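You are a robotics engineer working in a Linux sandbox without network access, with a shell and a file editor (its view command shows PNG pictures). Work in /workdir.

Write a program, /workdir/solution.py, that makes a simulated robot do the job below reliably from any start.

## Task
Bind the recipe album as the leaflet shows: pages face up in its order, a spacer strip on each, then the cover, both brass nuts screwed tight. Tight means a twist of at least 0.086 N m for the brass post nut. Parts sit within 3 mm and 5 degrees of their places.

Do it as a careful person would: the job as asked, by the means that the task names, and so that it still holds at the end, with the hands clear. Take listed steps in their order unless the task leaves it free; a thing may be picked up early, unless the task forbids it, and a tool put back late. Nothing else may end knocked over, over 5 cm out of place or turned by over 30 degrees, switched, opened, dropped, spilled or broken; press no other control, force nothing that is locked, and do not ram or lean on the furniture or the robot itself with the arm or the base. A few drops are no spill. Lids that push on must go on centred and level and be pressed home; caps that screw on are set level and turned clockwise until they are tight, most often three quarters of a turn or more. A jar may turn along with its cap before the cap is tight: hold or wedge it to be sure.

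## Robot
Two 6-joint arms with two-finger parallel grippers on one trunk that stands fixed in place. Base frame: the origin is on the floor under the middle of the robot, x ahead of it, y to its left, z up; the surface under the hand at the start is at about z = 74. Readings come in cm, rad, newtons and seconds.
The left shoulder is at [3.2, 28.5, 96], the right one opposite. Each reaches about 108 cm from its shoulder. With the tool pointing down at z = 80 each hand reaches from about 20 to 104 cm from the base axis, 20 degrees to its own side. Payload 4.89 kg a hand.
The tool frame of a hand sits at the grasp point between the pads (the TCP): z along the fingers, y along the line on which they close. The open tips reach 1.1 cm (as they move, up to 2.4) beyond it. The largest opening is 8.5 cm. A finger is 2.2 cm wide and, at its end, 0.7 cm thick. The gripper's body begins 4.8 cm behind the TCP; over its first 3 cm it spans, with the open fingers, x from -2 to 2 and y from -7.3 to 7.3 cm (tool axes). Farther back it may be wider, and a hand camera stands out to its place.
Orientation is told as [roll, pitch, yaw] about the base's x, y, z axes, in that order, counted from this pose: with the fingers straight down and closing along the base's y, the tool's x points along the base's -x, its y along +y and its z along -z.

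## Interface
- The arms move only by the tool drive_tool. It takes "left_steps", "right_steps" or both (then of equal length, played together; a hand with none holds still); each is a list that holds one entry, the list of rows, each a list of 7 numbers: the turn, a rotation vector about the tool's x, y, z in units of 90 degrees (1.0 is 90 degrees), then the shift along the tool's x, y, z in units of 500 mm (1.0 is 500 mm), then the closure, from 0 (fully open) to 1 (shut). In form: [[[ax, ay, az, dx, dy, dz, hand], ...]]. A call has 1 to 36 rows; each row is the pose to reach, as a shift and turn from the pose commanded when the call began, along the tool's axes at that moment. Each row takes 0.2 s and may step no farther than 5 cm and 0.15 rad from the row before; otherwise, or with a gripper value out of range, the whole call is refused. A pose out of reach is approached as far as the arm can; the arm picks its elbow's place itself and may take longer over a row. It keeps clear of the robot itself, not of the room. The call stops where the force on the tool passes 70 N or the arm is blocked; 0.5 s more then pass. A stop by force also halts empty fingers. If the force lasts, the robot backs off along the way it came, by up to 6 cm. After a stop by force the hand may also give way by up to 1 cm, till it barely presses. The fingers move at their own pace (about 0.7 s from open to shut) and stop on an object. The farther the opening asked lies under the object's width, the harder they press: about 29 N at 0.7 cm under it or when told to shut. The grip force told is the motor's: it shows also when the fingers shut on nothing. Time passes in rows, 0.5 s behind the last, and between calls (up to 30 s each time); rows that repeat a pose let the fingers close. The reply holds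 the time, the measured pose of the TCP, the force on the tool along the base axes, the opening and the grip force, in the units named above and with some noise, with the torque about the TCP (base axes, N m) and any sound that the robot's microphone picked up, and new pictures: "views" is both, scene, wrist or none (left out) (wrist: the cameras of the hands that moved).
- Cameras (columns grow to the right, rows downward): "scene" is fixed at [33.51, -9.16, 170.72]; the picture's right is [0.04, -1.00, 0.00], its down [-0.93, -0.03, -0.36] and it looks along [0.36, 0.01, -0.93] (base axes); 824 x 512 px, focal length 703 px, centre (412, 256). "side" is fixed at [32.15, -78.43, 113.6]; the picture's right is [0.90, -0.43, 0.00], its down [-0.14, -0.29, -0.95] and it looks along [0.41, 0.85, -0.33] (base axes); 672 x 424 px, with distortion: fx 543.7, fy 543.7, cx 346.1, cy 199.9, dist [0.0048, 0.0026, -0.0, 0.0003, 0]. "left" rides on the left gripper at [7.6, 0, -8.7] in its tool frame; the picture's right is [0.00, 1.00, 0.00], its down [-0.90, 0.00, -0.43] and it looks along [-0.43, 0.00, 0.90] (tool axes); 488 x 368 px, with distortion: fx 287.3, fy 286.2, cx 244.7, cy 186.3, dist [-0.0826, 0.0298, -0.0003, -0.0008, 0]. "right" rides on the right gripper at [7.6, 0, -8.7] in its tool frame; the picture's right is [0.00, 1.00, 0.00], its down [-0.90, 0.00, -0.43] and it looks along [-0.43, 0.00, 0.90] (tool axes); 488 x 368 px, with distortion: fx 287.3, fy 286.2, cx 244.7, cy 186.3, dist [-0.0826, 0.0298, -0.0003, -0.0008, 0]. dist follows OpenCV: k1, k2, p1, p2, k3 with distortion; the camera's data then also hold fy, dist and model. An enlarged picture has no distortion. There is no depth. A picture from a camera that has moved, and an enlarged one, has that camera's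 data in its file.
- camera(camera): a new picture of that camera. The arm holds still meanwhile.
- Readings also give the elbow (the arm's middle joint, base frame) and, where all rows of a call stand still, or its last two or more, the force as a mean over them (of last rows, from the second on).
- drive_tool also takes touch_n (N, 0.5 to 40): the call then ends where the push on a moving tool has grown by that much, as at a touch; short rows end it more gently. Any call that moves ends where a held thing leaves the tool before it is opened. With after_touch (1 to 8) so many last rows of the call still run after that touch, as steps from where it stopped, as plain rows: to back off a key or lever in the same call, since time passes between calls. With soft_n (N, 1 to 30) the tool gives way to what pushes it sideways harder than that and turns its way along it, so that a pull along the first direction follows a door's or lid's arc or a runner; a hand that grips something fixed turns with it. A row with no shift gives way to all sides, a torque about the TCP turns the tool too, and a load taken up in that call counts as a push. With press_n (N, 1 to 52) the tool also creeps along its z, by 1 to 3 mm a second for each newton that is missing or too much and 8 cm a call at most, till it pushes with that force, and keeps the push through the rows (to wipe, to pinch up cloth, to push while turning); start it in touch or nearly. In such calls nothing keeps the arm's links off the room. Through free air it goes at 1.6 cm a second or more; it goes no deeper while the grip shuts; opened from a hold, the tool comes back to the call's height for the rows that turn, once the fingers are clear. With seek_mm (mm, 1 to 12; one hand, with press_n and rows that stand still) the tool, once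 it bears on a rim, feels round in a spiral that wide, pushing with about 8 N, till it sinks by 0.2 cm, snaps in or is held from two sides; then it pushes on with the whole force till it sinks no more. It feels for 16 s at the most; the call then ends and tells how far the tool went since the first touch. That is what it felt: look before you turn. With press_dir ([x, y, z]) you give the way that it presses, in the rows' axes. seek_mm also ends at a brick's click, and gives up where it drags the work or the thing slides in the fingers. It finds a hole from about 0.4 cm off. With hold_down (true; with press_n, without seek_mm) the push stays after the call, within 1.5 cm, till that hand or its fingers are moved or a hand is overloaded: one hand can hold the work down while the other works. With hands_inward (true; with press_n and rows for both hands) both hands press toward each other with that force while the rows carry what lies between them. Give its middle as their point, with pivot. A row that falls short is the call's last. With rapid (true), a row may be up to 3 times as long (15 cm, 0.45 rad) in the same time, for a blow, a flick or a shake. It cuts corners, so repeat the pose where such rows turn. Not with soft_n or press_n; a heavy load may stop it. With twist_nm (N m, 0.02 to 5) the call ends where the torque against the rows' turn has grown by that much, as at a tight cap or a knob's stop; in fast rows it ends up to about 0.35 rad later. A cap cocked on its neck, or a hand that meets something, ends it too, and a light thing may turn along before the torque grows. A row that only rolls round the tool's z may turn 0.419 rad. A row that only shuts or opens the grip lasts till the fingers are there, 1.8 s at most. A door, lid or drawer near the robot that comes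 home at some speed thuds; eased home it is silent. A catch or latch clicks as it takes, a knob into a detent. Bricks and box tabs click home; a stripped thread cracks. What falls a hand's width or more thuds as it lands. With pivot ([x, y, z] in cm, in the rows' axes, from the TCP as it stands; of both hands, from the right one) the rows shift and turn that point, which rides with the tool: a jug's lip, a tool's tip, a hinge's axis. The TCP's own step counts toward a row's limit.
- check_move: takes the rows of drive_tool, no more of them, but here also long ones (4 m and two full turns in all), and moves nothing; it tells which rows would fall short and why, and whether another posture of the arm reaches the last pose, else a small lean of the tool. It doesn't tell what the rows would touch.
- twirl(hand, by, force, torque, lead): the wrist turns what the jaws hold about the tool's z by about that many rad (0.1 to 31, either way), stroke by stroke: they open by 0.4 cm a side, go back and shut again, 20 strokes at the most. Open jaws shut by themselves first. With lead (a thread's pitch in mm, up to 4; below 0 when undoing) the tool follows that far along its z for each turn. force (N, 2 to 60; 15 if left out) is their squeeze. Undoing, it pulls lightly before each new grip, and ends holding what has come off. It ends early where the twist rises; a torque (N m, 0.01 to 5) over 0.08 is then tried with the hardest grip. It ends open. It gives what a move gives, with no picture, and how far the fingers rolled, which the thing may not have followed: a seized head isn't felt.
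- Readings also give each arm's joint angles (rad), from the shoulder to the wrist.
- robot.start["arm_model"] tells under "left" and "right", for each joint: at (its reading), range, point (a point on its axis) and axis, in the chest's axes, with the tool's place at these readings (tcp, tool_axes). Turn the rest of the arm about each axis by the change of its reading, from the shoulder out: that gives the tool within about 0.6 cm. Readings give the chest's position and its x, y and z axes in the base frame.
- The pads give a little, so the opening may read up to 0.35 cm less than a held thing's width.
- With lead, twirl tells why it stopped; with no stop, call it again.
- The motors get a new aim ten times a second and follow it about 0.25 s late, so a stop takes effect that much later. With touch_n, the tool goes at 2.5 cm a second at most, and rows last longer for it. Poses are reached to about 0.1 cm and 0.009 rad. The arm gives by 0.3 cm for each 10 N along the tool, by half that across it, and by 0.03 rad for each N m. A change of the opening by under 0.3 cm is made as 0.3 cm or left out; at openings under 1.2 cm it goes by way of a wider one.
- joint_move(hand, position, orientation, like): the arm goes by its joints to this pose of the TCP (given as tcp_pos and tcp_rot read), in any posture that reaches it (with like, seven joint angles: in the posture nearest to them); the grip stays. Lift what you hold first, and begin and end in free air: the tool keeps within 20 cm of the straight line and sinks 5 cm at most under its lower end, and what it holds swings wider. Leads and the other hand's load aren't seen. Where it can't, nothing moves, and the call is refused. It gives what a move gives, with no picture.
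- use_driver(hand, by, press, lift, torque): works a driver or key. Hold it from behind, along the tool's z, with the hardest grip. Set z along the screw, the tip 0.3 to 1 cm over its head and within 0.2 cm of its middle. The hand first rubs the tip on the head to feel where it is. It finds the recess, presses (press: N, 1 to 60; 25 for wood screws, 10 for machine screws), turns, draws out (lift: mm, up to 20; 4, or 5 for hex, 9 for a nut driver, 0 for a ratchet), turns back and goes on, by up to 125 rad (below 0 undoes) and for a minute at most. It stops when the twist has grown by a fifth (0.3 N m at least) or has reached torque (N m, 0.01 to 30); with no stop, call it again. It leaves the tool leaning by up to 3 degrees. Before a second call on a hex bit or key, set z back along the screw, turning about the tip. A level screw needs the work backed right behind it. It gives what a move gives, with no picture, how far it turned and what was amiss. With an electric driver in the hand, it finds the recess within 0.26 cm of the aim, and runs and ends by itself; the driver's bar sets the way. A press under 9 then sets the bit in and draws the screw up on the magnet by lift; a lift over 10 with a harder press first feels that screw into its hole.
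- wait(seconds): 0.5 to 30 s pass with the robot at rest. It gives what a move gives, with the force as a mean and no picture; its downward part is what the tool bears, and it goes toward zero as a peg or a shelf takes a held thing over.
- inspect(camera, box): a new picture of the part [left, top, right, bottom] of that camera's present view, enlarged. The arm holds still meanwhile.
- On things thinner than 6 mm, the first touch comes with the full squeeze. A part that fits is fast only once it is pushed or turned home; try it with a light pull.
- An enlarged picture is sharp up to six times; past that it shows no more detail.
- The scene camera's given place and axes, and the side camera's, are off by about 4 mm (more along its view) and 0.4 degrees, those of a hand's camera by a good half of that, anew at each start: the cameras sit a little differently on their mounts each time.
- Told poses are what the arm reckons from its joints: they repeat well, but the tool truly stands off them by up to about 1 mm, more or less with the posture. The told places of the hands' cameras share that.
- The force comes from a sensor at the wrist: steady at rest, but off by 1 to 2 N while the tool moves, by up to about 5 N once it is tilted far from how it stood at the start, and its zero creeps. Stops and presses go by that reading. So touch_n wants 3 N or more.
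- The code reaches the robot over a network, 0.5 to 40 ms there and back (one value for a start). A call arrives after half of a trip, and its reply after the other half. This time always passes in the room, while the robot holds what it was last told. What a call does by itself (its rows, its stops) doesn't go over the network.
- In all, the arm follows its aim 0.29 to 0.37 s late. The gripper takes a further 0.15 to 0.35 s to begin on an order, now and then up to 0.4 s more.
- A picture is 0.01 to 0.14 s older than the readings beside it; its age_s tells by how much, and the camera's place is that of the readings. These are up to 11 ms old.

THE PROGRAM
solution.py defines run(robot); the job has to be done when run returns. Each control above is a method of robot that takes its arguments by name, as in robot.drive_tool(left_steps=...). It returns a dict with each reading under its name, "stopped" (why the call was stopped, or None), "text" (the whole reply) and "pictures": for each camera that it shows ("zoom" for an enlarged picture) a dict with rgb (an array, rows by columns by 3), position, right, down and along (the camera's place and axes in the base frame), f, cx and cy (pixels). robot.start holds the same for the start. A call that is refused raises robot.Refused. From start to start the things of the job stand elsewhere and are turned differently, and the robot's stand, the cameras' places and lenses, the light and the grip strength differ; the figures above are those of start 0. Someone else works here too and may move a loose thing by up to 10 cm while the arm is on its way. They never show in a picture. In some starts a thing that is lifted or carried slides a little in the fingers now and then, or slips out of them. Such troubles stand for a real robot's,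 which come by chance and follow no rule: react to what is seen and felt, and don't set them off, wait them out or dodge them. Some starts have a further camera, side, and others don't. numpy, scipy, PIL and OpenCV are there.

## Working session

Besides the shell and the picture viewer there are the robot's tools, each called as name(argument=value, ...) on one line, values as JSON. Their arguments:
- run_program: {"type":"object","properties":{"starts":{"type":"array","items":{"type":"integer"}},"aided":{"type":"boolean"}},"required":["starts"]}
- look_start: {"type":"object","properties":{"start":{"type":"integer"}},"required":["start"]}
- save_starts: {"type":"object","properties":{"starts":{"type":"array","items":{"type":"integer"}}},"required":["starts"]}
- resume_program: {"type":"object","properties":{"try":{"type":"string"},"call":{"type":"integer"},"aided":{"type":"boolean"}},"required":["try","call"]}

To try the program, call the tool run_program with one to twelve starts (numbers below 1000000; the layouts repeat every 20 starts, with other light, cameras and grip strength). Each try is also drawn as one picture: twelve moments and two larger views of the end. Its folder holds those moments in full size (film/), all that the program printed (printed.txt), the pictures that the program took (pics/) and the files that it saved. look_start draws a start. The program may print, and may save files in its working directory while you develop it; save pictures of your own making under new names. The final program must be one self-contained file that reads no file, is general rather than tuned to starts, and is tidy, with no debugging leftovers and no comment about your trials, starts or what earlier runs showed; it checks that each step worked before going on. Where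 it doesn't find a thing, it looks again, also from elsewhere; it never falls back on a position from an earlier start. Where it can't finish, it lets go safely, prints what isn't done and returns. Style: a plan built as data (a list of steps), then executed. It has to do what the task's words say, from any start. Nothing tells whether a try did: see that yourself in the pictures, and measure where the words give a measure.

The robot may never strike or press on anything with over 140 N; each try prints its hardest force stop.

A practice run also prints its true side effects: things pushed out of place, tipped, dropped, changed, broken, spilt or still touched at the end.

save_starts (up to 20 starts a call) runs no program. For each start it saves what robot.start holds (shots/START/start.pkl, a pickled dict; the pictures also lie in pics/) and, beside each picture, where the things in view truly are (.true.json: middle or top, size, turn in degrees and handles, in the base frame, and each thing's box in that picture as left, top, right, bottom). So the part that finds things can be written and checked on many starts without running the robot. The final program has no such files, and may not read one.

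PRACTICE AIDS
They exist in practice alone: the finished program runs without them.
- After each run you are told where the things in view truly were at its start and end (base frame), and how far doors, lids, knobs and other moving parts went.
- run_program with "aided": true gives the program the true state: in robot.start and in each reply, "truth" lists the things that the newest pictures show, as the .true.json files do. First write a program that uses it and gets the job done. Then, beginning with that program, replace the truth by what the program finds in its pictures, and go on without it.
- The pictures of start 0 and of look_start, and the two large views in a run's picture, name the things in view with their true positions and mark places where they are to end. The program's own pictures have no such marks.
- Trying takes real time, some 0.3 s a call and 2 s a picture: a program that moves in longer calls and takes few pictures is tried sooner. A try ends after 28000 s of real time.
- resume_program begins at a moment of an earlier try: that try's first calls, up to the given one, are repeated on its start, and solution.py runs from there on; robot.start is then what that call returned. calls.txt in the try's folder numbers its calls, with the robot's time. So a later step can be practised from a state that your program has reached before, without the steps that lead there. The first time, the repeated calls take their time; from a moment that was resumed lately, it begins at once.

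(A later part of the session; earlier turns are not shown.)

```bash
cd /workdir; cat src/c_hand.py src/f_plan.py
```

```text
# ---------------------------------------------------------------- moving

WIDE_OPEN = 8.5
ROWS_PER_CALL = 36
TOUCH_N = 3.5
ARM_GIVE = 0.03                 # cm for each newton along the tool
AIM_GRAIN = (0.06, 0.006)       # the arm reaches its aim to within this, in cm and rad
ARM_ROOT = (6.0, 42.0, 96.0)    # of the left arm
WRIST_OFFSET, WRIST_LENGTH, ARM_REACH = 13.4, 24.2, 90.0
WRIST_ROLL = 2.9
PARKED = (45.0, 46.0, 98.0)     # the left hand, out of the scene camera's way
FINGER_HALF = 1.1
SIGHT_LINE = np.linspace((0, 0, 2), (7.6, 0, -8.7), 25)[2:]     # from the pads to the camera


def finger_reach(opening):
    """How far the fingertips stand beyond the TCP."""
    return np.interp(opening, [1.6, 3.0, 5.4, 6.5, 8.5], [2.42, 2.35, 2.04, 1.76, 1.1])


def gripper_points(opening):
    """Points on the outside of the fingers, the gripper's body and the hand camera."""
    tip, inner = finger_reach(opening), opening / 2
    sections = [(tip, -1.1, 1.1, inner, inner + 0.7), (1.4, -1.1, 1.1, inner, inner + 0.9),
                (0.4, -1.1, 1.1, inner, inner + 1.3), (-1.5, -1.5, 1.5, inner, inner + 2.8),
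                (-4.8, -2.2, 2.2, 0, 7.3), (-7.8, -4.2, 4.2, 0, 7.3), (-6.0, 5.0, 11.0, 0, 4.5)]
    return np.array([(x, way * y, z) for z, x0, x1, y0, y1 in sections for way in (-1, 1)
                     for x in np.linspace(x0, x1, 5) for y in (y0, y1)])


def distance(points, boxes):
    """The least distance from points to boxes, each given as (pose, low corner, high corner)."""
    outside = np.concatenate([np.maximum(low - local, local - high) for pose, low, high in boxes
                              for local in [carried(inverse(pose), points)]])
    return np.linalg.norm(np.maximum(outside, 0), axis=1).min()


def clearance(tool, opening, boxes):
    return distance(carried(tool, gripper_points(opening)), boxes)


class Hand:
    """One arm with its gripper and camera. aim is the pose that it was last told."""

    def __init__(self, robot, name):
        self.robot, self.name = robot, name
        self.side = 1 if name == "left" else -1
        self.camera = Camera(robot, name)
        self.reply = robot.start
        self.aim = self.pose
        self.opening = min(self.read("opening"), WIDE_OPEN)
        self.root = np.multiply(ARM_ROOT, (1, self.side, 1))
        self.album_z = None         # the back cover's height as this hand felt it
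        self.free_force = None      # what the force sensor read just before the last grip
        self.taken_at = None        # where the hand stood when it gripped what it holds

    def read(self, key):
        return self.reply[f"{self.name}_{key}"]

    @property
    def pose(self):
        return tool_pose(self.read("tcp_pos"), *self.read("tcp_rot")[::-1])

    def wrist(self, pose):
        return carried(pose, (0, 0, -WRIST_LENGTH)) - self.root

    def stretch(self, pose):
        return np.linalg.norm(self.wrist(pose))

    def attitude(self, pose):
        """A pose's lean from the vertical as a rotation vector, and its yaw in the wrist's range."""
        axis = np.cross(-UP, pose[:3, 2])
        lean = axis / np.sinc(np.arccos(np.clip(-pose[2, 2], -1, 1)) / np.pi)
        x, y, _ = self.wrist(pose)
        heading = np.arctan2(y, x) + self.side * np.arcsin(WRIST_OFFSET / np.hypot(x, y))
        yaw = yaw_of(nudge(np.append([0, 0, 0], -lean)) @ pose)
        return np.append(lean, heading + np.clip(wrapped(yaw - heading), -3.03, 3.03))

    def drive(self, poses, **options):
        """Run one row for each pose; True if the call was stopped on the way."""
        steps = [inverse(self.aim) @ pose for pose in poses]
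        rows = [[*Rotation.from_matrix(step[:3, :3]).as_rotvec() / (np.pi / 2),
                 *step[:3, 3] / 50, 1 - self.opening / WIDE_OPEN] for step in steps]
        options[self.name + "_steps"] = [np.array(rows).tolist()]
        self.reply = self.robot.drive_tool(**options)
        self.follow(poses[-1])
        return self.reply["stopped"] is not None

    def follow(self, aim):
        """Take the aim to be this pose, as far as the readings bear that out."""
        pushed = ARM_GIVE * max(np.linalg.norm(self.read("contact_force")) - 2.5, 0)
        step = inverse(self.pose) @ aim
        off = np.append(step[:3, 3], Rotation.from_matrix(step[:3, :3]).as_rotvec())
        limit = np.repeat(np.add(AIM_GRAIN, (pushed, pushed / 20)), 3)
        self.aim = self.pose @ nudge(np.where(np.abs(off) > 3 * limit, 0, off.clip(-limit, limit)))

    def travel(self, target, step, **options):
        """Go to a pose in a straight line, step cm to a row; True if stopped on the way."""
        start, end = (np.append(p[:3, 3], self.attitude(p)) for p in (self.aim, target))
        way = end - start
        count = int(max(np.linalg.norm(way[:3]) / step,
                        (np.linalg.norm(way[3:6]) + abs(way[6])) / 0.14)) + 1
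        poses = [nudge(v[:6]) @ tool_pose((0, 0, 0), v[6])
                 for v in np.linspace(start, end, count + 1)[1:]]
        poses.append(poses[-1])
        return any(self.drive(poses[i:i + ROWS_PER_CALL], **options)
                   for i in range(0, len(poses), ROWS_PER_CALL))

    def move(self, target, step=4.0, opening=None):
        """Go through free air, setting the empty jaws on the way."""
        self.opening = self.opening if opening is None else opening
        if self.travel(target, step):
            raise Trouble("the move was " + self.reply["stopped"].split(";")[0])

    def feel(self, target, step=0.2):
        """Go gently toward a pose; True if the hand met something."""
        return self.travel(target, step, touch_n=TOUCH_N)

    def rise(self, z, step=2.0):
        if self.aim[2, 3] < z - 0.1:
            self.move(at_height(self.aim, z), step)

    def jaws(self, opening):
        self.opening = opening
        self.drive([self.aim])

    def approach(self, grasp, opening, press=0.15):
        """Come down to a grasp, or that many cm deeper than a touch just short of it.

        Goes back up and returns False if something is in the way.
        """
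        near, height = grasp @ frame((0, 0, -1.5)), self.aim[2, 3]
        self.jaws(opening)
        self.move(at_height(near, height))
        self.move(near, step=2)
        if self.feel(grasp, step=0.3):
            if gap(self.pose, grasp)[0] > 0.45:
                self.rise(height)
                return False
            self.move(self.aim @ frame((0, 0, press)))
        return True

    def grip(self, width, leeway=0.45):
        self.free_force = self.read("contact_force")
        self.jaws(width - leeway - 0.45)
        self.taken_at = self.aim
        if abs(self.read("opening") - width) > leeway:
            raise Trouble(f"the {self.name} hand did not get a proper hold")

    def holds(self):
        return self.taken_at is not None and self.read("opening") > self.opening + 0.25

    def release(self):
        self.jaws(min(self.read("opening") + 0.9, WIDE_OPEN))
        self.taken_at = None

    def put(self, there):
        """Carry what is held to over a pose, lower it gently and let it go."""
        self.move(at_height(there, self.aim[2, 3]))
        self.move(raised(there, 0.8), step=2)
        self.feel(there, step=0.15)
        self.release()
        self.move(self.aim @ frame((0, 0, -2.5)), step=1)

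    def roll(self, wrist, pitch=0.0, **options):
        """Turn the upright tool to this wrist angle, giving way to what it holds; True if stopped."""
        push = np.subtract(self.read("contact_force"), self.free_force) * self.holds()
        start = tool_pose(self.aim[:3, 3] + ARM_GIVE * push * (1, 1, 0), yaw_of(self.aim))
        turn = wrist + self.side * self.read("joint angles")[6]
        angles = np.linspace(0, turn, int(abs(turn) / 0.4) + 2)
        return self.drive([start @ turned((0, 0, pitch * angle / (2 * np.pi)), angle)
                           for angle in angles], **options)

    def stir(self, radii, press=0.0):
        """Go round the aim once at each radius and back to it, that many cm deeper."""
        corners = [*rings([(radius, 0) for radius in radii], 4), (radii[-1], 0, 0), (0, 0, 0)]
        self.drive([self.aim @ frame((x, y, press)) for x, y, _ in corners for _ in range(2)])

    def park(self):
        parked = tool_pose(np.multiply(PARKED, (1, self.side, 1)), -self.side * np.pi / 2)
        if gap(self.aim, parked)[0] > 1:
            self.move(parked, opening=WIDE_OPEN)
# ---------------------------------------------------------------- the plan

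Step = namedtuple("Step", "aim action arguments", defaults=[()])
ATTEMPTS = 10

PREPARATION = [
    Step("find the album", Binder.find_album),
    Step("gauge the left hand", Binder.gauge, ["left"]),
    Step("gauge the right hand", Binder.gauge, ["right"]),
    Step("read the leaflet", Binder.read_leaflet),
]
FINISH = [Step("take the hands clear", Binder.clear_hands)]


def binding_plan(order):
    plan = []
    for laid, colour in enumerate(order):
        plan += [Step(f"lay the {colour} page", Binder.lay, [colour]),
                 Step(f"seat the {colour} page", Binder.settle, [colour]),
                 Step(f"lay a strip on the {colour} page", Binder.lay, ["strip", len(order) - laid]),
                 Step(f"seat the strip on the {colour} page", Binder.settle, ["strip"])]
    plan += [Step("lay the cover", Binder.lay, ["cover"]),
             Step("seat the cover", Binder.settle, ["cover"])]
    for post, name in enumerate(("right", "left")):
        plan += [Step(f"screw a nut onto the {name} post", Binder.screw_on, [post]),
                 Step(f"tighten the {name} nut", Binder.tighten),
                 Step(f"check the {name} nut", Binder.check_nut, [post])]
    return plan + [Step("check the album with the hands clear", Binder.check_album)]


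def execute(binder, plan):
    """Carry out the steps in their order; returns the aims of those that aren't done."""
    for index, step in enumerate(plan):
        for _ in range(ATTEMPTS):
            try:
                step.action(binder, *step.arguments)
                break
            except (Trouble, binder.robot.Refused) as trouble:
                print(f"Trying to {step.aim}: {trouble}.")
                binder.let_go()
        else:
            return [step.aim for step in plan[index:]]
    return []


def run(robot):
    binder = Binder(robot)
    if execute(binder, PREPARATION):
        undone = ["bind the album"]
    else:
        undone = execute(binder, binding_plan(binder.order))
    undone += execute(binder, FINISH)
    if undone:
        print("Not done: " + "; ".join(undone) + ".")
    else:
        print("The album is bound: " + ", ".join(binder.order) + ", the cover, both nuts tight.")
```

```bash
cd /workdir; cat src/d_job.py
```

```text
# ---------------------------------------------------------------- the job

TIP_HEIGHT = POSTS[0, 2]
CLEAR = 7.0                     # a TCP this high over the back cover passes over everything
ASTRAY = 1.2                    # a sheet that is this far from where it lay has left its risers
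HOLDS = (0, -2.4, 2.4, -5.6, 5.6)       # places along a sheet at which to grip it
GRIP_LEAN = 0.16                # fingers that lean more ride over an edge that lies on something
GRAZE = 0.3                     # a box ends this far under a surface that things may lie on
LYING_SLACK = np.array([1.0, 1.0, 0.02, 0.002, 0.002, 0.1])
HELD_SLACK = np.array([0.2, 0.7, 0.1, 0.05, 0.02, 0.03])
LAID_SLACK = np.array([0.3, 0.5, 0.5, 0.05, 0.025, 0.05])


class Binder:
    """Knows where things are and carries out the steps of the plan."""

    def __init__(self, robot):
        self.robot = robot
        self.hands = {name: Hand(robot, name) for name in ("left", "right")}
        self.scene = Camera(robot, "scene")
        self.board = frame((65, 0, TABLE_Z + BOARD_THICK))
        self.cradle = None          # the album in the board's frame
        self.homes = {}             # where each kind of sheet lay on risers, in the board's frame
        self.album = self.leaflet = self.order = None
        self.stack = 0.0            # height of what has been laid on the back cover
        self.blanks = []            # places at which a closer look found nothing
        self.holds_left = HOLDS     # those that have just failed come last
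        self.working = None         # the hand that put the last part on
        self.begun = None           # the post to which a nut was last taken

    # Finding things

    def lift_clear(self, hand):
        hand.rise(self.board[2, 3] + ALBUM_RISE + CLEAR)

    def clear_hands(self):
        for hand in self.hands.values():
            self.lift_clear(hand)
            hand.park()

    def overview(self):
        """Take a picture of the whole table and find the board in it."""
        self.clear_hands()
        view = self.scene.look()
        board = self.board
        for half, cell in (((45, 65), 0.5), ((22, 40), 0.2)):
            yaws = np.radians(np.arange(-10, 11)) * 10 * cell ** 2
            score, board = find_pattern(view, BOARD_PATTERN, board, half, yaws, cell)[0]
        if score < 0.3:
            raise Trouble("the board is not in view")
        self.board = board
        if self.cradle is not None:
            self.album = board @ self.cradle
        return view

    def search(self, name, finder):
        """What finder makes out in the overview, or else from a hand high over the board."""
        found = finder(self.overview())
        for hand in self.hands.values():
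            if not found:
                hand.move(self.across(hand, self.board, (5, 22 * hand.side, 28)))
                found = finder(hand.camera.look())
                hand.park()
        if not found:
            raise Trouble(f"no {name} is in view")
        return found

    def doubts(self, point):
        return sum(np.linalg.norm(point - blank) < 2 for blank in self.blanks)

    def loose_sheets(self, view, kind, count):
        """Rough poses of up to that many sheets of a kind; those on the board count for more."""
        yaws = np.radians(np.arange(-90, 270 if kind.holes else 90, 3))
        found = find_pattern(view, kind.pattern, raised(self.board, RISER + RELIEF), (30, 45),
                             yaws, 0.3, count + 30)
        found.sort(key=lambda find: -find[0] * (1 + self.on_board(find[1][:3, 3])))
        return [pose for score, pose in found
                if score > kind.least_score and not self.on_leaflet(view, pose)][:count]

    def on_board(self, point):
        return np.all(np.abs(carried(inverse(self.board), point)[:2]) < np.add(BOARD_HALF, 0.4))

    def on_leaflet(self, view, pose):
        up, across, _ = view.onto(self.leaflet, pose[:3, 3])
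        return up > 2 and abs(across) < LEAFLET_SIZE[1] / 2 + 1

    def nearer_hand(self, *points):
        return min(self.hands.values(),
                   key=lambda hand: max(hand.stretch(tool_pose(point)) for point in points))

    def across(self, hand, sheet, point):
        """The tool's pose at a point of a sheet's frame, with the jaws closing across the sheet."""
        return sheet @ tool_pose(point, -hand.side * np.pi / 2)

    def album_boxes(self):
        """Boxes round the cradle, the stack and the posts with room for their nuts."""
        stack = (-2.8, -HALF_LENGTH, -5), (2.8, HALF_LENGTH, self.stack - GRAZE)
        posts = [(tip - (NUT_RADIUS, NUT_RADIUS, 5), tip + (NUT_RADIUS, NUT_RADIUS, 0.4))
                 for tip in POSTS]
        return [(self.album, low, high) for low, high in (*CRADLE_ENDS, stack, *posts)]

    def riser_boxes(self):
        return [(self.board @ home, (-x, y0, -2), (x, y1, -RELIEF))
                for name, homes in self.homes.items() for x in [max(KINDS[name].width / 2, 1.2)]
                for home in homes for y0, y1 in RISER_SPANS]

    def find_album(self):
        view = self.overview()
        self.scene.balance(view, self.board)
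        score, album = find_pattern(view, ALBUM_PATTERN, raised(self.board, ALBUM_RISE), (18, 36),
                                    np.radians(np.arange(-20, 21)), 0.2)[0]
        if score < 0.5:
            raise Trouble("the back cover is not in view")
        self.album, self.cradle = album, inverse(self.board) @ album

    def post_sightings(self, hand, posts=(0, 1)):
        """For each post an enlarged picture, the edges in it and its tip."""
        whole = hand.camera.look()
        tips = carried(self.album, POSTS)
        views = {post: hand.camera.enlarge(whole, tips[post], 1.3) for post in posts}
        return [(view, post_edges(view, tips[post]), POSTS[post]) for post, view in views.items()]

    def fit_album(self, camera, sightings, mount_slack=1e-4):
        """Fit the album's pose and the camera's mount to sightings of the posts."""
        mount = camera.mount

        def misses(trial):
            camera.mount = mount @ nudge(trial[3:])
            album = self.album @ turned((*trial[:2], 0), trial[2])
            return np.concatenate([overhang(view, carried(album, POST_BODY + tip), *edges)
                                   for view, edges, tip in sightings])

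        yaw_slack = 0.05 if len(sightings) > 1 else 1e-4
        slack = np.append([1.0, 1.0, yaw_slack], np.repeat([0.25, 0.005], 3) * mount_slack)
        change = best_fit(misses, best_fit(misses, np.zeros(9), slack, 0.3), slack, 0.05)
        if np.mean(np.abs(misses(change)) < 0.08) < 0.8:
            camera.mount = mount
            raise Trouble("the posts don't show clearly")
        self.album = self.album @ turned((*change[:2], 0), change[2])

    def sight_posts(self, hand, x, posts=(0, 1)):
        """Measure the album from where this hand is going to stand when it threads a part on."""
        self.album = at_height(self.album, hand.album_z)
        y = POSTS[list(posts), 1].mean()
        for height in (CLEAR, TIP_HEIGHT + 2.2):
            hand.move(self.across(hand, self.album, (x, y, height)), opening=WIDE_OPEN)
        self.fit_album(hand.camera, self.post_sightings(hand, posts))
        self.lift_clear(hand)

    def feel_height(self, hand, x, y, expected):
        """Lower the shut fingers onto a spot of the album: its height over the back cover."""
        reach = finger_reach(0)
        start, end = (self.across(hand, self.album, (x, y, height + reach))
                      for height in (max(expected, SHOULDER) + 1.2, expected - 1))
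        hand.rise(start[2, 3])
        if hand.opening > 0:
            self.lift_clear(hand)
            hand.jaws(0)
        hand.move(start)
        if not hand.feel(end):
            raise Trouble("the fingers did not meet the album")
        return hand.pose[2, 3] - reach - self.album[2, 3]

    def floor_under(self, hand, point):
        return hand.album_z - ALBUM_RISE - (0 if self.on_board(point) else BOARD_THICK)

    def gauge(self, name):
        """Feel the back cover's height and learn from the posts how this hand's camera sits."""
        hand = self.hands[name]
        overview = self.overview()
        rough = self.album
        hand.move(self.across(hand, rough, (0, 0, 13)), opening=WIDE_OPEN)
        view = hand.camera.look()
        hand.camera.balance(view, self.board)
        score, self.album = find_pattern(view, ALBUM_PATTERN, rough, (8, 13),
                                         np.radians(np.arange(-4, 4.1, 0.5)), 0.1)[0]
        if score < 0.5:
            raise Trouble("the back cover is not under the hand")
        sightings = self.post_sightings(hand)
        low = self.across(hand, self.album, (1, 0, TIP_HEIGHT + 2.4))
        for turn in (3.1, 0):
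            hand.move(low @ turned((0, 0, 0), -hand.side * turn))
            sightings += self.post_sightings(hand)
        self.album = raised(self.album, self.feel_height(hand, 1, 0, 0))
        hand.album_z = self.album[2, 3]
        self.fit_album(hand.camera, sightings, mount_slack=1.0)
        shift = frame(self.album[:3, 3] - rough[:3, 3])
        self.scene.mount = inverse(overview.told) @ shift @ overview.pose
        self.board = shift @ self.board

    def read_leaflet(self):
        overview = self.overview()
        hand = self.nearer_hand(self.board[:3, 3])
        hand.move(self.board @ tool_pose((-4, 0, 37), pitch=-0.75))
        view = hand.camera.look()
        self.leaflet = locate_leaflet(view, self.board)
        self.order = read_order(view, self.leaflet)
        for name, kind in KINDS.items():
            sheets = self.loose_sheets(overview, kind, 1 if kind.holes else len(self.order))
            self.homes[name] = [inverse(self.board) @ sheet for sheet in sheets]

    # Laying the sheets

    def lay(self, name, loose=1):
        """Put a sheet on the posts; loose is how many of its kind are left."""
        kind = KINDS[name]
        found = self.search(kind.name,
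                            lambda view: self.loose_sheets(view, kind, loose + len(self.blanks)))
        rough, *others = sorted(found, key=lambda p: (self.doubts(p[:3, 3]), gap(p, self.album)[0]))
        home = self.free_home(name, rough, others)
        hand = self.nearer_hand(rough[:3, 3], home[:3, 3])
        if gap(rough, home)[0] > ASTRAY:
            held = self.take_sheet(hand, kind, self.examine_sheet(hand, kind, rough))
            hand.put(home @ inverse(held))
            self.lift_clear(hand)
            rough = home
        self.sight_posts(hand, POSTS[0, 0] - kind.holes)
        held = self.take_sheet(hand, kind, self.examine_sheet(hand, kind, rough))
        self.thread(hand, kind, self.examine_hold(hand, kind, held))
        self.check_layer(hand, kind)
        self.working, self.blanks = hand, []

    def free_home(self, name, sheet, others):
        """The nearest free risers for a sheet: one that has fallen is laid back on them first."""
        homes = [self.board @ home for home in self.homes[name]]
        free = [home for home in homes if all(gap(home, other)[0] > ASTRAY for other in others)]
        return min(free, key=lambda home: gap(home, sheet)[0], default=sheet)

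    def seat(self, kind, height):
        """The pose of a sheet on the posts, with its underside this high over the back cover."""
        return self.album @ frame((POSTS[0, 0] - kind.holes, 0, height + kind.thick))

    def landing(self, kind):
        """The height at which fingers that hold such a sheet come down on the stack."""
        return self.stack + (RELIEF if kind.holes == 0 else 0)

    def examine_sheet(self, hand, kind, rough):
        """Look at a sheet from two sides: its pose."""
        views = []
        for x in (-np.copysign(7, rough[0, 0]), 0):
            hand.move(self.across(hand, rough, (x, 0, CLEAR + 1)), opening=WIDE_OPEN)
            views.append(hand.camera.look())
        sheet = locate_sheet(views, kind, rough)
        if sheet is None:
            self.blanks.append(rough[:3, 3])
            raise Trouble(f"the {kind.name} is not where it was")
        for rise in (RISER, 0):
            top = self.floor_under(hand, sheet[:3, 3]) + rise + kind.thick
            if abs(sheet[2, 3] - top) < 0.25 and abs(sheet[2, :2]) @ (kind.width, 15) < 0.35:
                level = turned((*sheet[:2, 3], top), yaw_of(sheet))
                return fit_sheet(views[1:], kind, level, LYING_SLACK)[1]
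        return sheet if kind.holes else self.rest_strip(hand, sheet)

    def rest_strip(self, hand, strip):
        """How a strip must lie if it is on the top page: on its print, or tipped off its edge."""
        on_page = inverse(self.album) @ strip
        x, y, _ = on_page[:3, 3]
        if abs(x) > POSTS[0, 0] - 0.3 or abs(y) > 5 or on_page[1, 1] < 0.99 or self.stack < 0.4:
            return strip
        tipped = x > RELIEF_MIDDLE + RELIEF_WIDTH / 2 - 0.2
        top = hand.album_z + self.stack + 2 * RELIEF
        return turned((*strip[:2, 3], top), yaw_of(strip), tipped * GRIP_LEAN)

    def take_sheet(self, hand, kind, sheet):
        """Grip a sheet and lift it: its pose in the tool's frame.

        It is held by its long edges, from the height of the lower one if it leans; a page that
        isn't on its risers, by its raised print.
        """
        x, width, depth = 0, kind.width, kind.thick + 0.25
        rise = sheet[2, 3] - kind.thick - self.floor_under(hand, sheet[:3, 3])
        if kind.colour not in PAGE_COLOURS:
            lean = np.arctan2(sheet[2, 0], sheet[2, 2])
            lean -= np.clip(lean, -GRIP_LEAN, GRIP_LEAN)
            sheet = raised(sheet @ turned((0, 0, 0), pitch=lean), -np.sin(abs(lean)) * width / 2)
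            width *= np.cos(lean)
        elif abs(rise - RISER) > 0.05 or sheet[2, 2] < np.cos(0.01):
            x, width, depth = RELIEF_MIDDLE, RELIEF_WIDTH, 0.2
        for y in self.holds_left:
            grasp = self.across(hand, sheet, (x, y, finger_reach(width) - depth))
            if (self.has_room(grasp, width) and self.has_room(grasp, width + 1.0)
                    and hand.approach(grasp, width + 1.0)):
                break
        else:
            self.push_along(hand, sheet)
            raise Trouble(f"there was no room for the fingers beside the {kind.name}")
        self.holds_left = sorted(self.holds_left, key=lambda other: other == y)
        hand.grip(width)
        held = inverse(hand.pose) @ sheet
        dip = abs(sheet[2, :2]) @ (kind.width / 2, HALF_LENGTH + abs(y))
        hand.rise(hand.album_z + TIP_HEIGHT + 0.9 + finger_reach(width) + dip, step=1.5)
        self.holds_left = HOLDS
        return held

    def has_room(self, tool, opening):
        boxes = self.album_boxes() + self.riser_boxes()
        return clearance(raised(tool, GRAZE), opening, boxes) > 0.15

    def push_along(self, hand, sheet):
        """Push a sheet over the board by one end, till the other is out from beside the album."""
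        out = -carried(inverse(sheet), self.album[:3, 3])[1]
        way = np.copysign(1, out)
        stroke = way * max(5.6 - abs(out), 2.6)
        for x in (0, -0.7, 0.7, -1.4, 1.4, -2.1, 2.1):
            behind = carried(sheet, (x, -way * (HALF_LENGTH + 1.3), 0))
            start = at_height(tool_pose(behind, yaw_of(sheet)),
                              self.floor_under(hand, behind) + finger_reach(0) - 0.25)
            if (all(self.has_room(start @ frame((0, y, 0)), 0) for y in np.linspace(0, stroke, 6))
                    and hand.approach(start, 0, press=-0.12)):
                hand.feel(hand.aim @ frame((0, stroke, 0)), step=0.4)
                return

    def examine_hold(self, hand, kind, held):
        """Look at the held sheet over the album, in front of the posts: how the hand holds it."""
        before_posts = self.album @ frame((-1.1, 3 * hand.side, 0))
        hand.move(at_height(before_posts @ inverse(held), hand.aim[2, 3]))
        share, sheet = fit_sheet([hand.camera.look()], kind, hand.pose @ held, HELD_SLACK)
        held = inverse(hand.pose) @ sheet
        if share < 0.55 or abs(held[0, 3]) > 3.4 or not hand.holds():
            raise Trouble(f"the {kind.name} has slipped")
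        return held

    def thread(self, hand, kind, held):
        """Lower the held sheet over the posts and let it go."""
        def lower_to(height):
            target = self.seat(kind, height) @ inverse(held)
            touched = hand.feel(target, step=0.15)
            return not touched or hand.pose[2, 3] < target[2, 3] + 0.1 or not hand.holds()

        hand.move(self.seat(kind, TIP_HEIGHT + 0.9) @ inverse(held), step=2)
        for radius in (PLAY, 2 * PLAY, 2 * PLAY, 3 * PLAY, None):
            if lower_to(SHOULDER + 0.25):
                break
            if radius is None:
                raise Trouble(f"the {kind.name} did not go over the posts")
            hand.stir([radius], press=0.1)
        under = finger_reach(hand.read("opening")) - held[2, 3] - kind.thick
        for attempt in range(3):
            if not hand.holds():
                break
            if attempt:
                hand.move(self.seat(kind, SHOULDER + 0.25) @ inverse(held), step=0.3)
            hand.stir([PLAY])
            if lower_to(self.landing(kind) + max(under, 0)):
                break
        hand.release()

    def check_layer(self, hand, kind):
        """See that the sheet is on both posts; feel for it where the picture doesn't tell."""
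        seat = self.seat(kind, self.stack)
        self.lift_clear(hand)
        hand.jaws(WIDE_OPEN)
        share, sheet = fit_sheet([hand.camera.look()], kind, seat, LAID_SLACK)
        if share > 0.35:
            holes = np.array([(kind.holes, y, 0) for y in POSTS[:, 1]])
            there = np.abs(carried(inverse(seat) @ sheet, holes) - holes)[:, 0].max() < 0.45
        else:
            there = self.feel_height(hand, POSTS[0, 0], 0, self.stack) > self.stack + 0.07
        if not there:
            raise Trouble(f"the {kind.name} is not on the posts")

    def jog(self, hand, tip):
        """Shift the album about in its cradle by a post, so that nothing rests on the walls."""
        pinch = self.across(hand, self.album, tip + UP * (finger_reach(0) - 0.9))
        hand.rise(pinch[2, 3] + 1.5)
        hand.move(raised(pinch, 1.5), opening=1.8)
        hand.feel(pinch, step=0.4)
        hand.jaws(0)
        hand.stir([1.5 * PLAY])
        hand.jaws(1.8)

    def settle(self, name):
        """Feel beside both posts that the top sheet is down, and free it where it hangs."""
        hand, top = self.working, self.stack + KINDS[name].thick
        for _ in range(3):
            seated = True
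            for tip in POSTS:
                height = self.feel_height(hand, tip[0], 0.64 * tip[1], top)
                if height > top + 0.1:
                    seated = False
                    hand.stir([2 * PLAY, PLAY], press=0.15)
                    if height < CRADLE_TOP + 0.6:
                        self.jog(hand, tip)
            if seated:
                self.stack = top
                return
        raise Trouble(f"the {KINDS[name].name} does not go down")
```

```bash
cd /workdir; cat src/e_nuts.py; cat dev/build.sh
```

```text
    # Screwing on the nuts

    def obstacles(self):
        """Boxes round everything that the gripper has to keep clear of."""
        (x, y), (length, width) = BOARD_HALF, LEAFLET_SIZE
        return [*self.album_boxes(), *self.riser_boxes(), (self.board, (-x, -y, -5), (x, y, -GRAZE)),
                (self.leaflet, (-5, -width / 2, -5), (length, width / 2, 0))]

    def loose_nuts(self, view, capped):
        """Rough places of the nuts, but for those on the capped posts."""
        found = find_pattern(view, NUT_PATTERN, raised(self.board, 0.2), (32, 45), [0], 0.15, 12)
        level, places = raised(self.album, TIP_HEIGHT), []
        for score, pose in found:
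            high = view.onto(level, pose[:3, 3])
            on_cover = np.all(np.abs(high[:2]) < (HALF_WIDTH, HALF_LENGTH))
            if (score > (0.75 if on_cover else 0.6) and not self.on_leaflet(view, pose)
                    and all(np.linalg.norm((high - tip)[:2]) > 1.3 for tip in capped)):
                places.append(carried(level, high) if on_cover else pose[:3, 3])
        return places

    def examine_nut(self, hand, near):
        """Look at a nut from two sides that the album doesn't block: its pose."""
        x, y, _ = carried(inverse(self.album), near)
        close = abs(x) < 6 and abs(y) < 12
        way = np.copysign(1, y) if close else hand.side
        stand = turned(near, yaw_of(self.board) - (close and x > 2) * way * np.pi / 2)
        views = []
        for aside in np.add((10, -2), 3 * (self.doubts(near) % 3)):
            hand.move(stand @ tool_pose((1, aside * way, 12), pitch=-0.3, roll=-0.12 * way),
                      opening=WIDE_OPEN)
            views.append(hand.camera.enlarge(hand.camera.look(), near, 3.0))
        nut = locate_nut(views, near)
        if nut is None:
            self.blanks.append(near)
            raise Trouble("the nut is not where it was")
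        axis = nut[:3, 2]
        axis = unit(axis * UP if abs(axis[2]) > 0.97 else axis * (1, 1, abs(axis[2]) > 0.2))
        for surface in (self.floor_under(hand, nut[:3, 3]), hand.album_z + self.stack):
            if abs(surface + nut_extent(axis) - nut[2, 3]) < 0.4:
                nut = at_height(nut, surface + nut_extent(axis))
        return along_axis(nut[:3, 3], axis)

    def plan_grasp(self, hand, nut, others, tilts):
        """The freest grasp of a nut within reach, as (pose, width); None if there is none."""
        axis, boxes = nut[:3, 2], self.obstacles()
        boxes += [(frame(other), -np.ones(3), np.ones(3)) for other in others]
        yaws = np.arctan2(axis[1], axis[0]) + np.radians(np.arange(0, 360, 15))
        asides = (0, -0.5, 0.5, -0.8, 0.8) if len(tilts) > 1 else (0,)
        options = []
        for yaw, tilt, aside in itertools.product(yaws, tilts, asides):
            grasp = nut_grasp(nut, yaw, tilt, aside)
            width = 2 * nut_extent(axis, grasp[:3, 1])
            free = clearance(grasp, width + 0.9, boxes)
            if free > 0.1 and hand.stretch(grasp) < ARM_REACH:
                askew = abs(np.sin(2 * np.arccos(np.clip(axis @ grasp[:3, 1], -1, 1))))
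                shallow = carried(inverse(grasp), nut[:3, 3])[2]
                hidden = max(1 - distance(carried(grasp, SIGHT_LINE), self.album_boxes()), 0)
                effort = (askew + 2 * shallow + hidden
                          + 0.2 * abs(tilt) + 0.3 * abs(aside) + 0.05 * abs(wrapped(yaw)))
                options.append((min(free, 0.5) - effort, grasp, width))
        return max(options, key=lambda option: option[0])[1:] if options else None

    def take_nut(self, hand, nut, grasp, width):
        """Look at a nut once more from close by and grip it: its pose in the tool's frame."""
        back = frame((0, 0, -3.0))
        hand.move(at_height(grasp @ back, hand.album_z + CLEAR + 1), opening=width + 1.4)
        hand.move(grasp @ back, step=2)
        view = hand.camera.enlarge(hand.camera.look(), nut[:3, 3], 2.0)
        seen = refit_nut(view, nut, (0.5, 0.5, 0.01))
        if seen is None:
            raise Trouble("the nut is not where it was")
        grasp = seen @ inverse(nut) @ grasp
        hand.move(grasp @ frame((0, 0, -1.6)), opening=width + 0.9)
        if hand.feel(grasp, step=0.3) and gap(hand.pose, grasp)[0] > 0.25:
            raise Trouble("the fingers met something on the way to the nut")
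        held = inverse(hand.pose) @ seen
        hand.grip(2 * NUT_RADIUS, leeway=0.6)
        return held

    def set_down(self, hand, held, spot):
        """Lower the held nut onto a spot, as the tool is turned now, and let it go."""
        nut = hand.aim @ held
        hand.put(frame(spot + UP * nut_extent(nut[:3, 2]) - nut[:3, 3]) @ hand.aim)

    def free_spot(self, others):
        """A place on the bare table before the board at which a nut can be turned over."""
        before = carried(self.board, (-BOARD_HALF[0] - 9, 0, -BOARD_THICK))
        spots = [np.array([before[0], y, before[2]]) for y in (0, 10, -10)]
        return max(spots, key=lambda s: min([8] + [np.linalg.norm(s - other) for other in others]))

    def tip_over(self, hand, nut):
        """Turn a nut that lies free by a quarter, from its top to its side or on to its hole."""
        top, place = nut[:3, 2], nut[:3, 3] - UP * nut_extent(nut[:3, 2])
        sideways = hand.side * np.pi / 2
        if top[2] < -0.7:
            grasp = nut_grasp(nut, sideways, 0, -0.5)
        else:
            grasp = nut_grasp(nut, np.arctan2(-top[1], -top[0]), -0.17, -0.5)
        held = self.take_nut(hand, nut, grasp, 2 * NUT_RADIUS)
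        hand.rise(hand.aim[2, 3] + 2)
        for tilt in (0, 1.2):
            hand.move(tool_pose(hand.aim[:3, 3], sideways, tilt))
        self.set_down(hand, held, place)

    def ready_nut(self, post):
        """Get a nut standing on its hole where a hand can take it to this post."""
        tip = carried(self.album, POSTS[post])
        for _ in range(8):
            found = self.search("loose nut", lambda view: self.loose_nuts(view, POSTS[:post]))
            near, *others = sorted(found, key=lambda point: (self.doubts(point), point[0]))
            hand = self.nearer_hand(near, tip)
            nut = self.examine_nut(hand, near)
            if (nut[2, 2] > 0.99 and np.linalg.norm(near - tip) > 3
                    and hand.stretch(tool_pose(tip)) < ARM_REACH):
                plan = self.plan_grasp(hand, nut, others, [0])
                if plan is not None:
                    return hand, nut, plan
            spot = self.free_spot(others)
            if np.linalg.norm(near - spot) < 5 and nut[2, 2] < 0.7:
                self.tip_over(hand, nut)
                continue
            plan = self.plan_grasp(hand, nut, others, np.radians(np.arange(-30, 41, 10)))
            if plan is None:
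                raise Trouble("the nut lies where the fingers can't get at it")
            held = self.take_nut(hand, nut, *plan)
            self.lift_clear(hand)
            self.set_down(hand, held, spot)
        raise Trouble("the nut does not come to stand on its hole")

    def screw_on(self, post):
        if self.begun != post or not self.regrip_nut(self.working, POSTS[post]):
            self.begun = None
            hand, nut, plan = self.ready_nut(post)
            self.sight_posts(hand, POSTS[post, 0], [post])
            held = self.take_nut(hand, nut, *plan)
            self.working, self.begun, self.blanks = hand, post, []
            self.start_nut(hand, held, POSTS[post])
        self.run_down(self.working)

    def regrip_nut(self, hand, tip):
        """Grip the nut that sits on a post; False if the post feels bare."""
        top = self.feel_height(hand, *tip[:2], TIP_HEIGHT + 0.4)
        if not 0.15 < top - TIP_HEIGHT < 2 * NUT_HALF - NUT_LEAD_IN + 0.15:
            return False
        grasp = self.across(hand, self.album, (*tip[:2], top - 0.8 + finger_reach(0)))
        self.lift_clear(hand)
        if not hand.approach(grasp, 2 * NUT_RADIUS + 0.6):
            return False
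        hand.grip(2 * NUT_RADIUS, leeway=0.3)
        return True

    def start_nut(self, hand, held, tip):
        """Slip the held nut onto the tip of a post."""
        def over_tip(height):
            middle = tip + UP * (height + NUT_HALF)
            return self.across(hand, self.album, middle) @ frame(-held[:3, 3])

        hand.rise(over_tip(0.8)[2, 3], step=1.5)
        hand.move(over_tip(3))
        expected = hand.pose @ held
        view = hand.camera.enlarge(hand.camera.look(), expected[:3, 3], 1.5)
        seen = refit_nut(view, expected, (0.3, 0.3, 0.01))
        if seen is None or gap(seen, expected)[0] > 0.3 or not hand.holds():
            raise Trouble("the nut has slipped")
        held = inverse(hand.pose) @ seen
        hand.move(over_tip(0.5), step=1)
        for radius in (PLAY, 2 * PLAY, 2 * PLAY, 3 * PLAY, None):
            hand.feel(over_tip(-0.8), step=0.1)
            if hand.pose[2, 3] < over_tip(0.1 - NUT_LEAD_IN)[2, 3]:
                break
            if radius is None:
                raise Trouble("the nut did not go onto the post")
            hand.stir([radius], press=0.1)
        hand.taken_at = hand.aim

    def keep_off_cover(self, hand):
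        hand.rise(hand.album_z + self.stack + 0.4 + finger_reach(0))

    def run_down(self, hand):
        """Spin the nut down its post in long strokes, till it resists twice in a row."""
        resisted = 0
        for _ in range(9):
            resisted = resisted + 1 if hand.roll(WRIST_ROLL, PITCH, twist_nm=0.09) else 0
            hand.release()
            if resisted == 2:
                return
            self.keep_off_cover(hand)
            hand.roll(-WRIST_ROLL)
            hand.grip(2 * NUT_RADIUS)

    def tighten(self):
        """Twist the nut till the wrist feels that it is tight."""
        hand = self.working
        for torque in TIGHT_NM:
            self.keep_off_cover(hand)
            hand.reply = self.robot.twirl(hand=hand.name, by=6, force=35, torque=torque,
                                          lead=10 * PITCH)
            hand.aim, hand.opening, hand.taken_at = hand.pose, hand.read("opening"), None
            if "rose to the torque" in (hand.reply["stopped"] or ""):
                return
        raise Trouble("the nut is not tight yet")

    def check_nut(self, post):
        """Feel that a nut has come all the way down."""
        hand, top = self.working, self.stack + 2 * NUT_HALF
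        if abs(self.feel_height(hand, *POSTS[post, :2], top) - top) > 0.2:
            raise Trouble("the nut is not down on the cover")

    def check_album(self):
        if self.loose_nuts(self.overview(), POSTS):
            raise Trouble("a nut still lies loose")

    def let_go(self):
        """Put back what a hand still holds, and open that hand."""
        for hand in self.hands.values():
            if hand.holds() and gap(hand.aim, hand.taken_at)[0] > 0.5:
                for pose in (hand.aim, hand.taken_at):
                    hand.travel(at_height(pose, hand.album_z + CLEAR), 2.0)
                hand.feel(hand.taken_at, step=0.4)
            if hand.taken_at is not None:
                hand.release()


def nut_extent(axis, way=UP):
    """How far a nut with this axis stands out from its middle in a direction."""
    return NUT_HALF * abs(axis @ way) + NUT_RADIUS * np.linalg.norm(np.cross(axis, way))


def nut_grasp(nut, yaw, tilt, aside):
    """The tool's pose with a nut between the ends of its pads, aside cm off their middle."""
    corner = max((aside - x) * np.sin(tilt) for x in (-FINGER_HALF, FINGER_HALF))
    beyond = min((nut_extent(nut[:3, 2]) - 0.17 - corner) / np.cos(tilt), 0.4)
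    return tool_pose(nut[:3, 3], yaw, tilt) @ frame((-aside, 0, beyond - finger_reach(0)))
#!/bin/bash
# usage: build.sh [extra files...]   (no arguments: the clean program)
cd /workdir
python3 - "$@" <<'P'
import sys
r=lambda n: open(f'src/{n}.py').read().strip('\n')
s='\n\n\n'.join([r('a_head'),r('b_vision'),r('c_hand'),r('d_job')+'\n\n'+r('e_nuts'),r('f_plan')])+'\n'
open('dev/clean.py','w').write(s)
for f in sys.argv[1:]: s+='\n'+open(f'dev/{f}.py').read()
open('solution.py','w').write(s); compile(s,'s','exec'); print(len(open('dev/clean.py').read().split('\n')),'lines')
P
```

```bash
cd /workdir; dev/build.sh rec drop; cat dev/drop.py; cat dev/rec.py; ls runs | tail -5
```

```text
1431 lines
DROP = dict(armed=False, done=set(), rng=None, what=('lay', 'screw a'))
_drive = Hand.drive
def drive(self, poses, **o):
    carry = DROP['armed'] and self.holds() and (np.linalg.norm((poses[-1] - self.aim)[:2, 3]) > 2.5 or (poses[-1] - self.aim)[2, 3] < -2)
    if carry: DROP['armed'] -= 1
    if carry and not DROP['armed']:
        k = DROP['rng'].integers(0, max(len(poses) - 1, 1))
        steps = [inverse(self.aim) @ pose for pose in poses]
        rows = [[*Rotation.from_matrix(s[:3, :3]).as_rotvec() / (np.pi / 2), *s[:3, 3] / 50, 1 - (self.opening + 2.2 * (i >= k)) / WIDE_OPEN] for i, s in enumerate(steps)]
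        self.reply = self.robot.drive_tool(**{self.name + '_steps': [np.array(rows).tolist()]}); self.follow(poses[-1])
        _drive(self, [self.aim]); note('DROPPED at row', k, 'of', len(poses))
        raise Trouble('DROP')
    return _drive(self, poses, **o)
Hand.drive = drive
def dev_plan(plan):
    def arm(step):
        def action(b, *a):
            if DROP['rng'] is None: DROP['rng'] = np.random.default_rng(int(b.robot.start['pictures']['scene']['rgb'].sum()))
            if step.aim not in DROP['done']: DROP['done'].add(step.aim); DROP['armed'] = 1 + int(DROP['rng'].random() < 0.35)
            return step.action(b, *a)
        return step._replace(action=action)
    return [arm(s) if s.aim.startswith(DROP['what']) else s for s in dev_filter(plan)]
def dev_filter(plan): return plan
def print(*a):
    note('PRINT', *a)
    if not str(a[0]).startswith('Trying'): __import__('builtins').print(*[str(x)[:70] for x in a])


# ======== development recorder
import pickle, time, sys, traceback, copy
np.set_printoptions(precision=2, suppress=True, linewidth=200)
LOG = []
def note(*a):
    LOG.append(' '.join(str(x) for x in a))
def P(pose):
    return 'None' if pose is None else f"{pose[:3,3]} r{np.degrees(Rotation.from_matrix(pose[:3,:3]).as_rotvec()).round(1)}"
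class Rec:
    def __init__(s, robot):
        s.r = robot; s.Refused = robot.Refused; s.start = robot.start; s.calls = [('start', {}, s.slim(robot.start))]; s.t0 = time.time(); s.clock = 0
    def slim(s, rep):
        d = dict(rep); d['pictures'] = {c: dict({k: v for k, v in p.items() if k != 'rgb'}, png=cv2.imencode('.png', p['rgb'], [cv2.IMWRITE_PNG_COMPRESSION, 1])[1].tobytes() if KEEP else None, key=int(np.asarray(p['rgb'], np.int64).sum())) for c, p in rep.get('pictures', {}).items()}
        return d
    def __getattr__(s, name):
        def call(**kw):
            who = [f.name for f in traceback.extract_stack()[:-1] if f.name not in ('<genexpr>', 'w', 'drive', 'travel', '<dictcomp>', '<listcomp>')][-2:]
            try: rep = getattr(s.r, name)(**kw)
            except s.Refused as e:
                note('  REFUSED', name, who, e); s.calls.append((name, kw, str(e))); raise
            s.calls.append((name, kw, s.slim(rep))); s.clock = rep.get('clock', s.clock)
            h = kw.get('hand') or next((k[:-6] for k in kw if k.endswith('_steps')), None)
            if h and h + '_tcp_pos' in rep:
                note(f"  #{len(s.calls)-1} {rep['clock']} {h[0]} {'.'.join(who)} p{rep[h+'_tcp_pos']} r{rep[h+'_tcp_rot']} F{rep[h+'_contact_force']} T{rep[h+'_wrist_torque']} op {rep[h+'_opening']}", ('STOP ' + rep['stopped'][:150]) if rep['stopped'] else '')
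            elif name in ('camera', 'inspect'): note(f"  #{len(s.calls)-1} {name} {kw['camera']} {who[0]}")
            return rep
        return call
KEEP = False
def wrap(owner, name, show):
    f = owner[name] if isinstance(owner, dict) else getattr(owner, name)
    def w(*a, **k):
        r = f(*a, **k)
        try: note('    >', name, show(r, *a))
        except Exception as e: note('    >', name, 'show failed', e)
        return r
    if isinstance(owner, dict): owner[name] = w
    else: setattr(owner, name, w)
G = globals()
wrap(G, 'fit_sheet', lambda r, v, k, g, s: f"{k.name} zs{s[2]} {P(r[1])} guess {P(g)} share {r[0]:.2f}")
wrap(G, 'locate_sheet', lambda r, *a: P(r))
wrap(G, 'locate_nut', lambda r, v, n: 'None' if r is None else f"{r[:3,3]} axis {r[:3,2]} near {n}")
wrap(G, 'refit_nut', lambda r, v, n, s: f"{None if r is None else r[:3,3]} guess {n[:3,3]} share {fit_nut([v], n, np.append(s, [1e-3] * 3))[0]:.2f}")
wrap(G, 'locate_leaflet', lambda r, *a: P(r))
wrap(Binder, 'fit_album', lambda r, b, c, *a: f"{P(b.album)} mount {P(c.mount)}")
wrap(Binder, 'feel_height', lambda r, b, h, x, y, e: f"y {y} felt {r:.2f} expected {e:.2f}")
wrap(Binder, 'overview', lambda r, b: P(b.board))
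wrap(Binder, 'loose_nuts', lambda r, *a: np.array(r).round(1).tolist())
wrap(Binder, 'plan_grasp', lambda r, *a: 'None' if r is None else f"{r[0][:3,3]} ypr {np.degrees(tool_angles(r[0])).round()} w {r[1]}")
_execute = execute
STATES = {}
def state_of(b):
    d = {k: copy.deepcopy(v) for k, v in vars(b).items() if k not in ('robot', 'hands', 'scene', 'working', 'other_holds')}
    cam = lambda c: (c.mount.copy(), c.grey.copy())
    return dict(b=d, scene=cam(b.scene), hands={n: (cam(h.camera), h.album_z) for n, h in b.hands.items()})
def execute(binder, plan):
    def logged(step):
        def action(b, *a):
            n = len(b.robot.calls) - 1
            note(f"== {step.aim} after call {n} clock {b.robot.clock} real {time.time()-b.robot.t0:.0f}"); STATES[n] = (step.aim, state_of(b))
            try: return step.action(b, *a)
            except Trouble as e: note('!! TROUBLE', e); raise
        return step._replace(action=action)
    return _execute(binder, [logged(s) for s in dev_plan(plan)])
def dev_plan(plan): return plan
_run = run
def dev_run(robot): _run(robot)
def run(robot):
    rec = Rec(robot)
    try: dev_run(rec)
    except Exception: note(traceback.format_exc()); print(traceback.format_exc()[-200:])
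    finally:
        print('clock', rec.clock, 'real', round(time.time() - rec.t0), 'calls', len(rec.calls))
        if 'REPLAY' not in G:
            open('log.txt', 'w').write('\n'.join(LOG)); pickle.dump(dict(calls=rec.calls, states=STATES), open('rec.pkl', 'wb'))
029_start92
029_start94
029_start95
029_start97
029_start98
```

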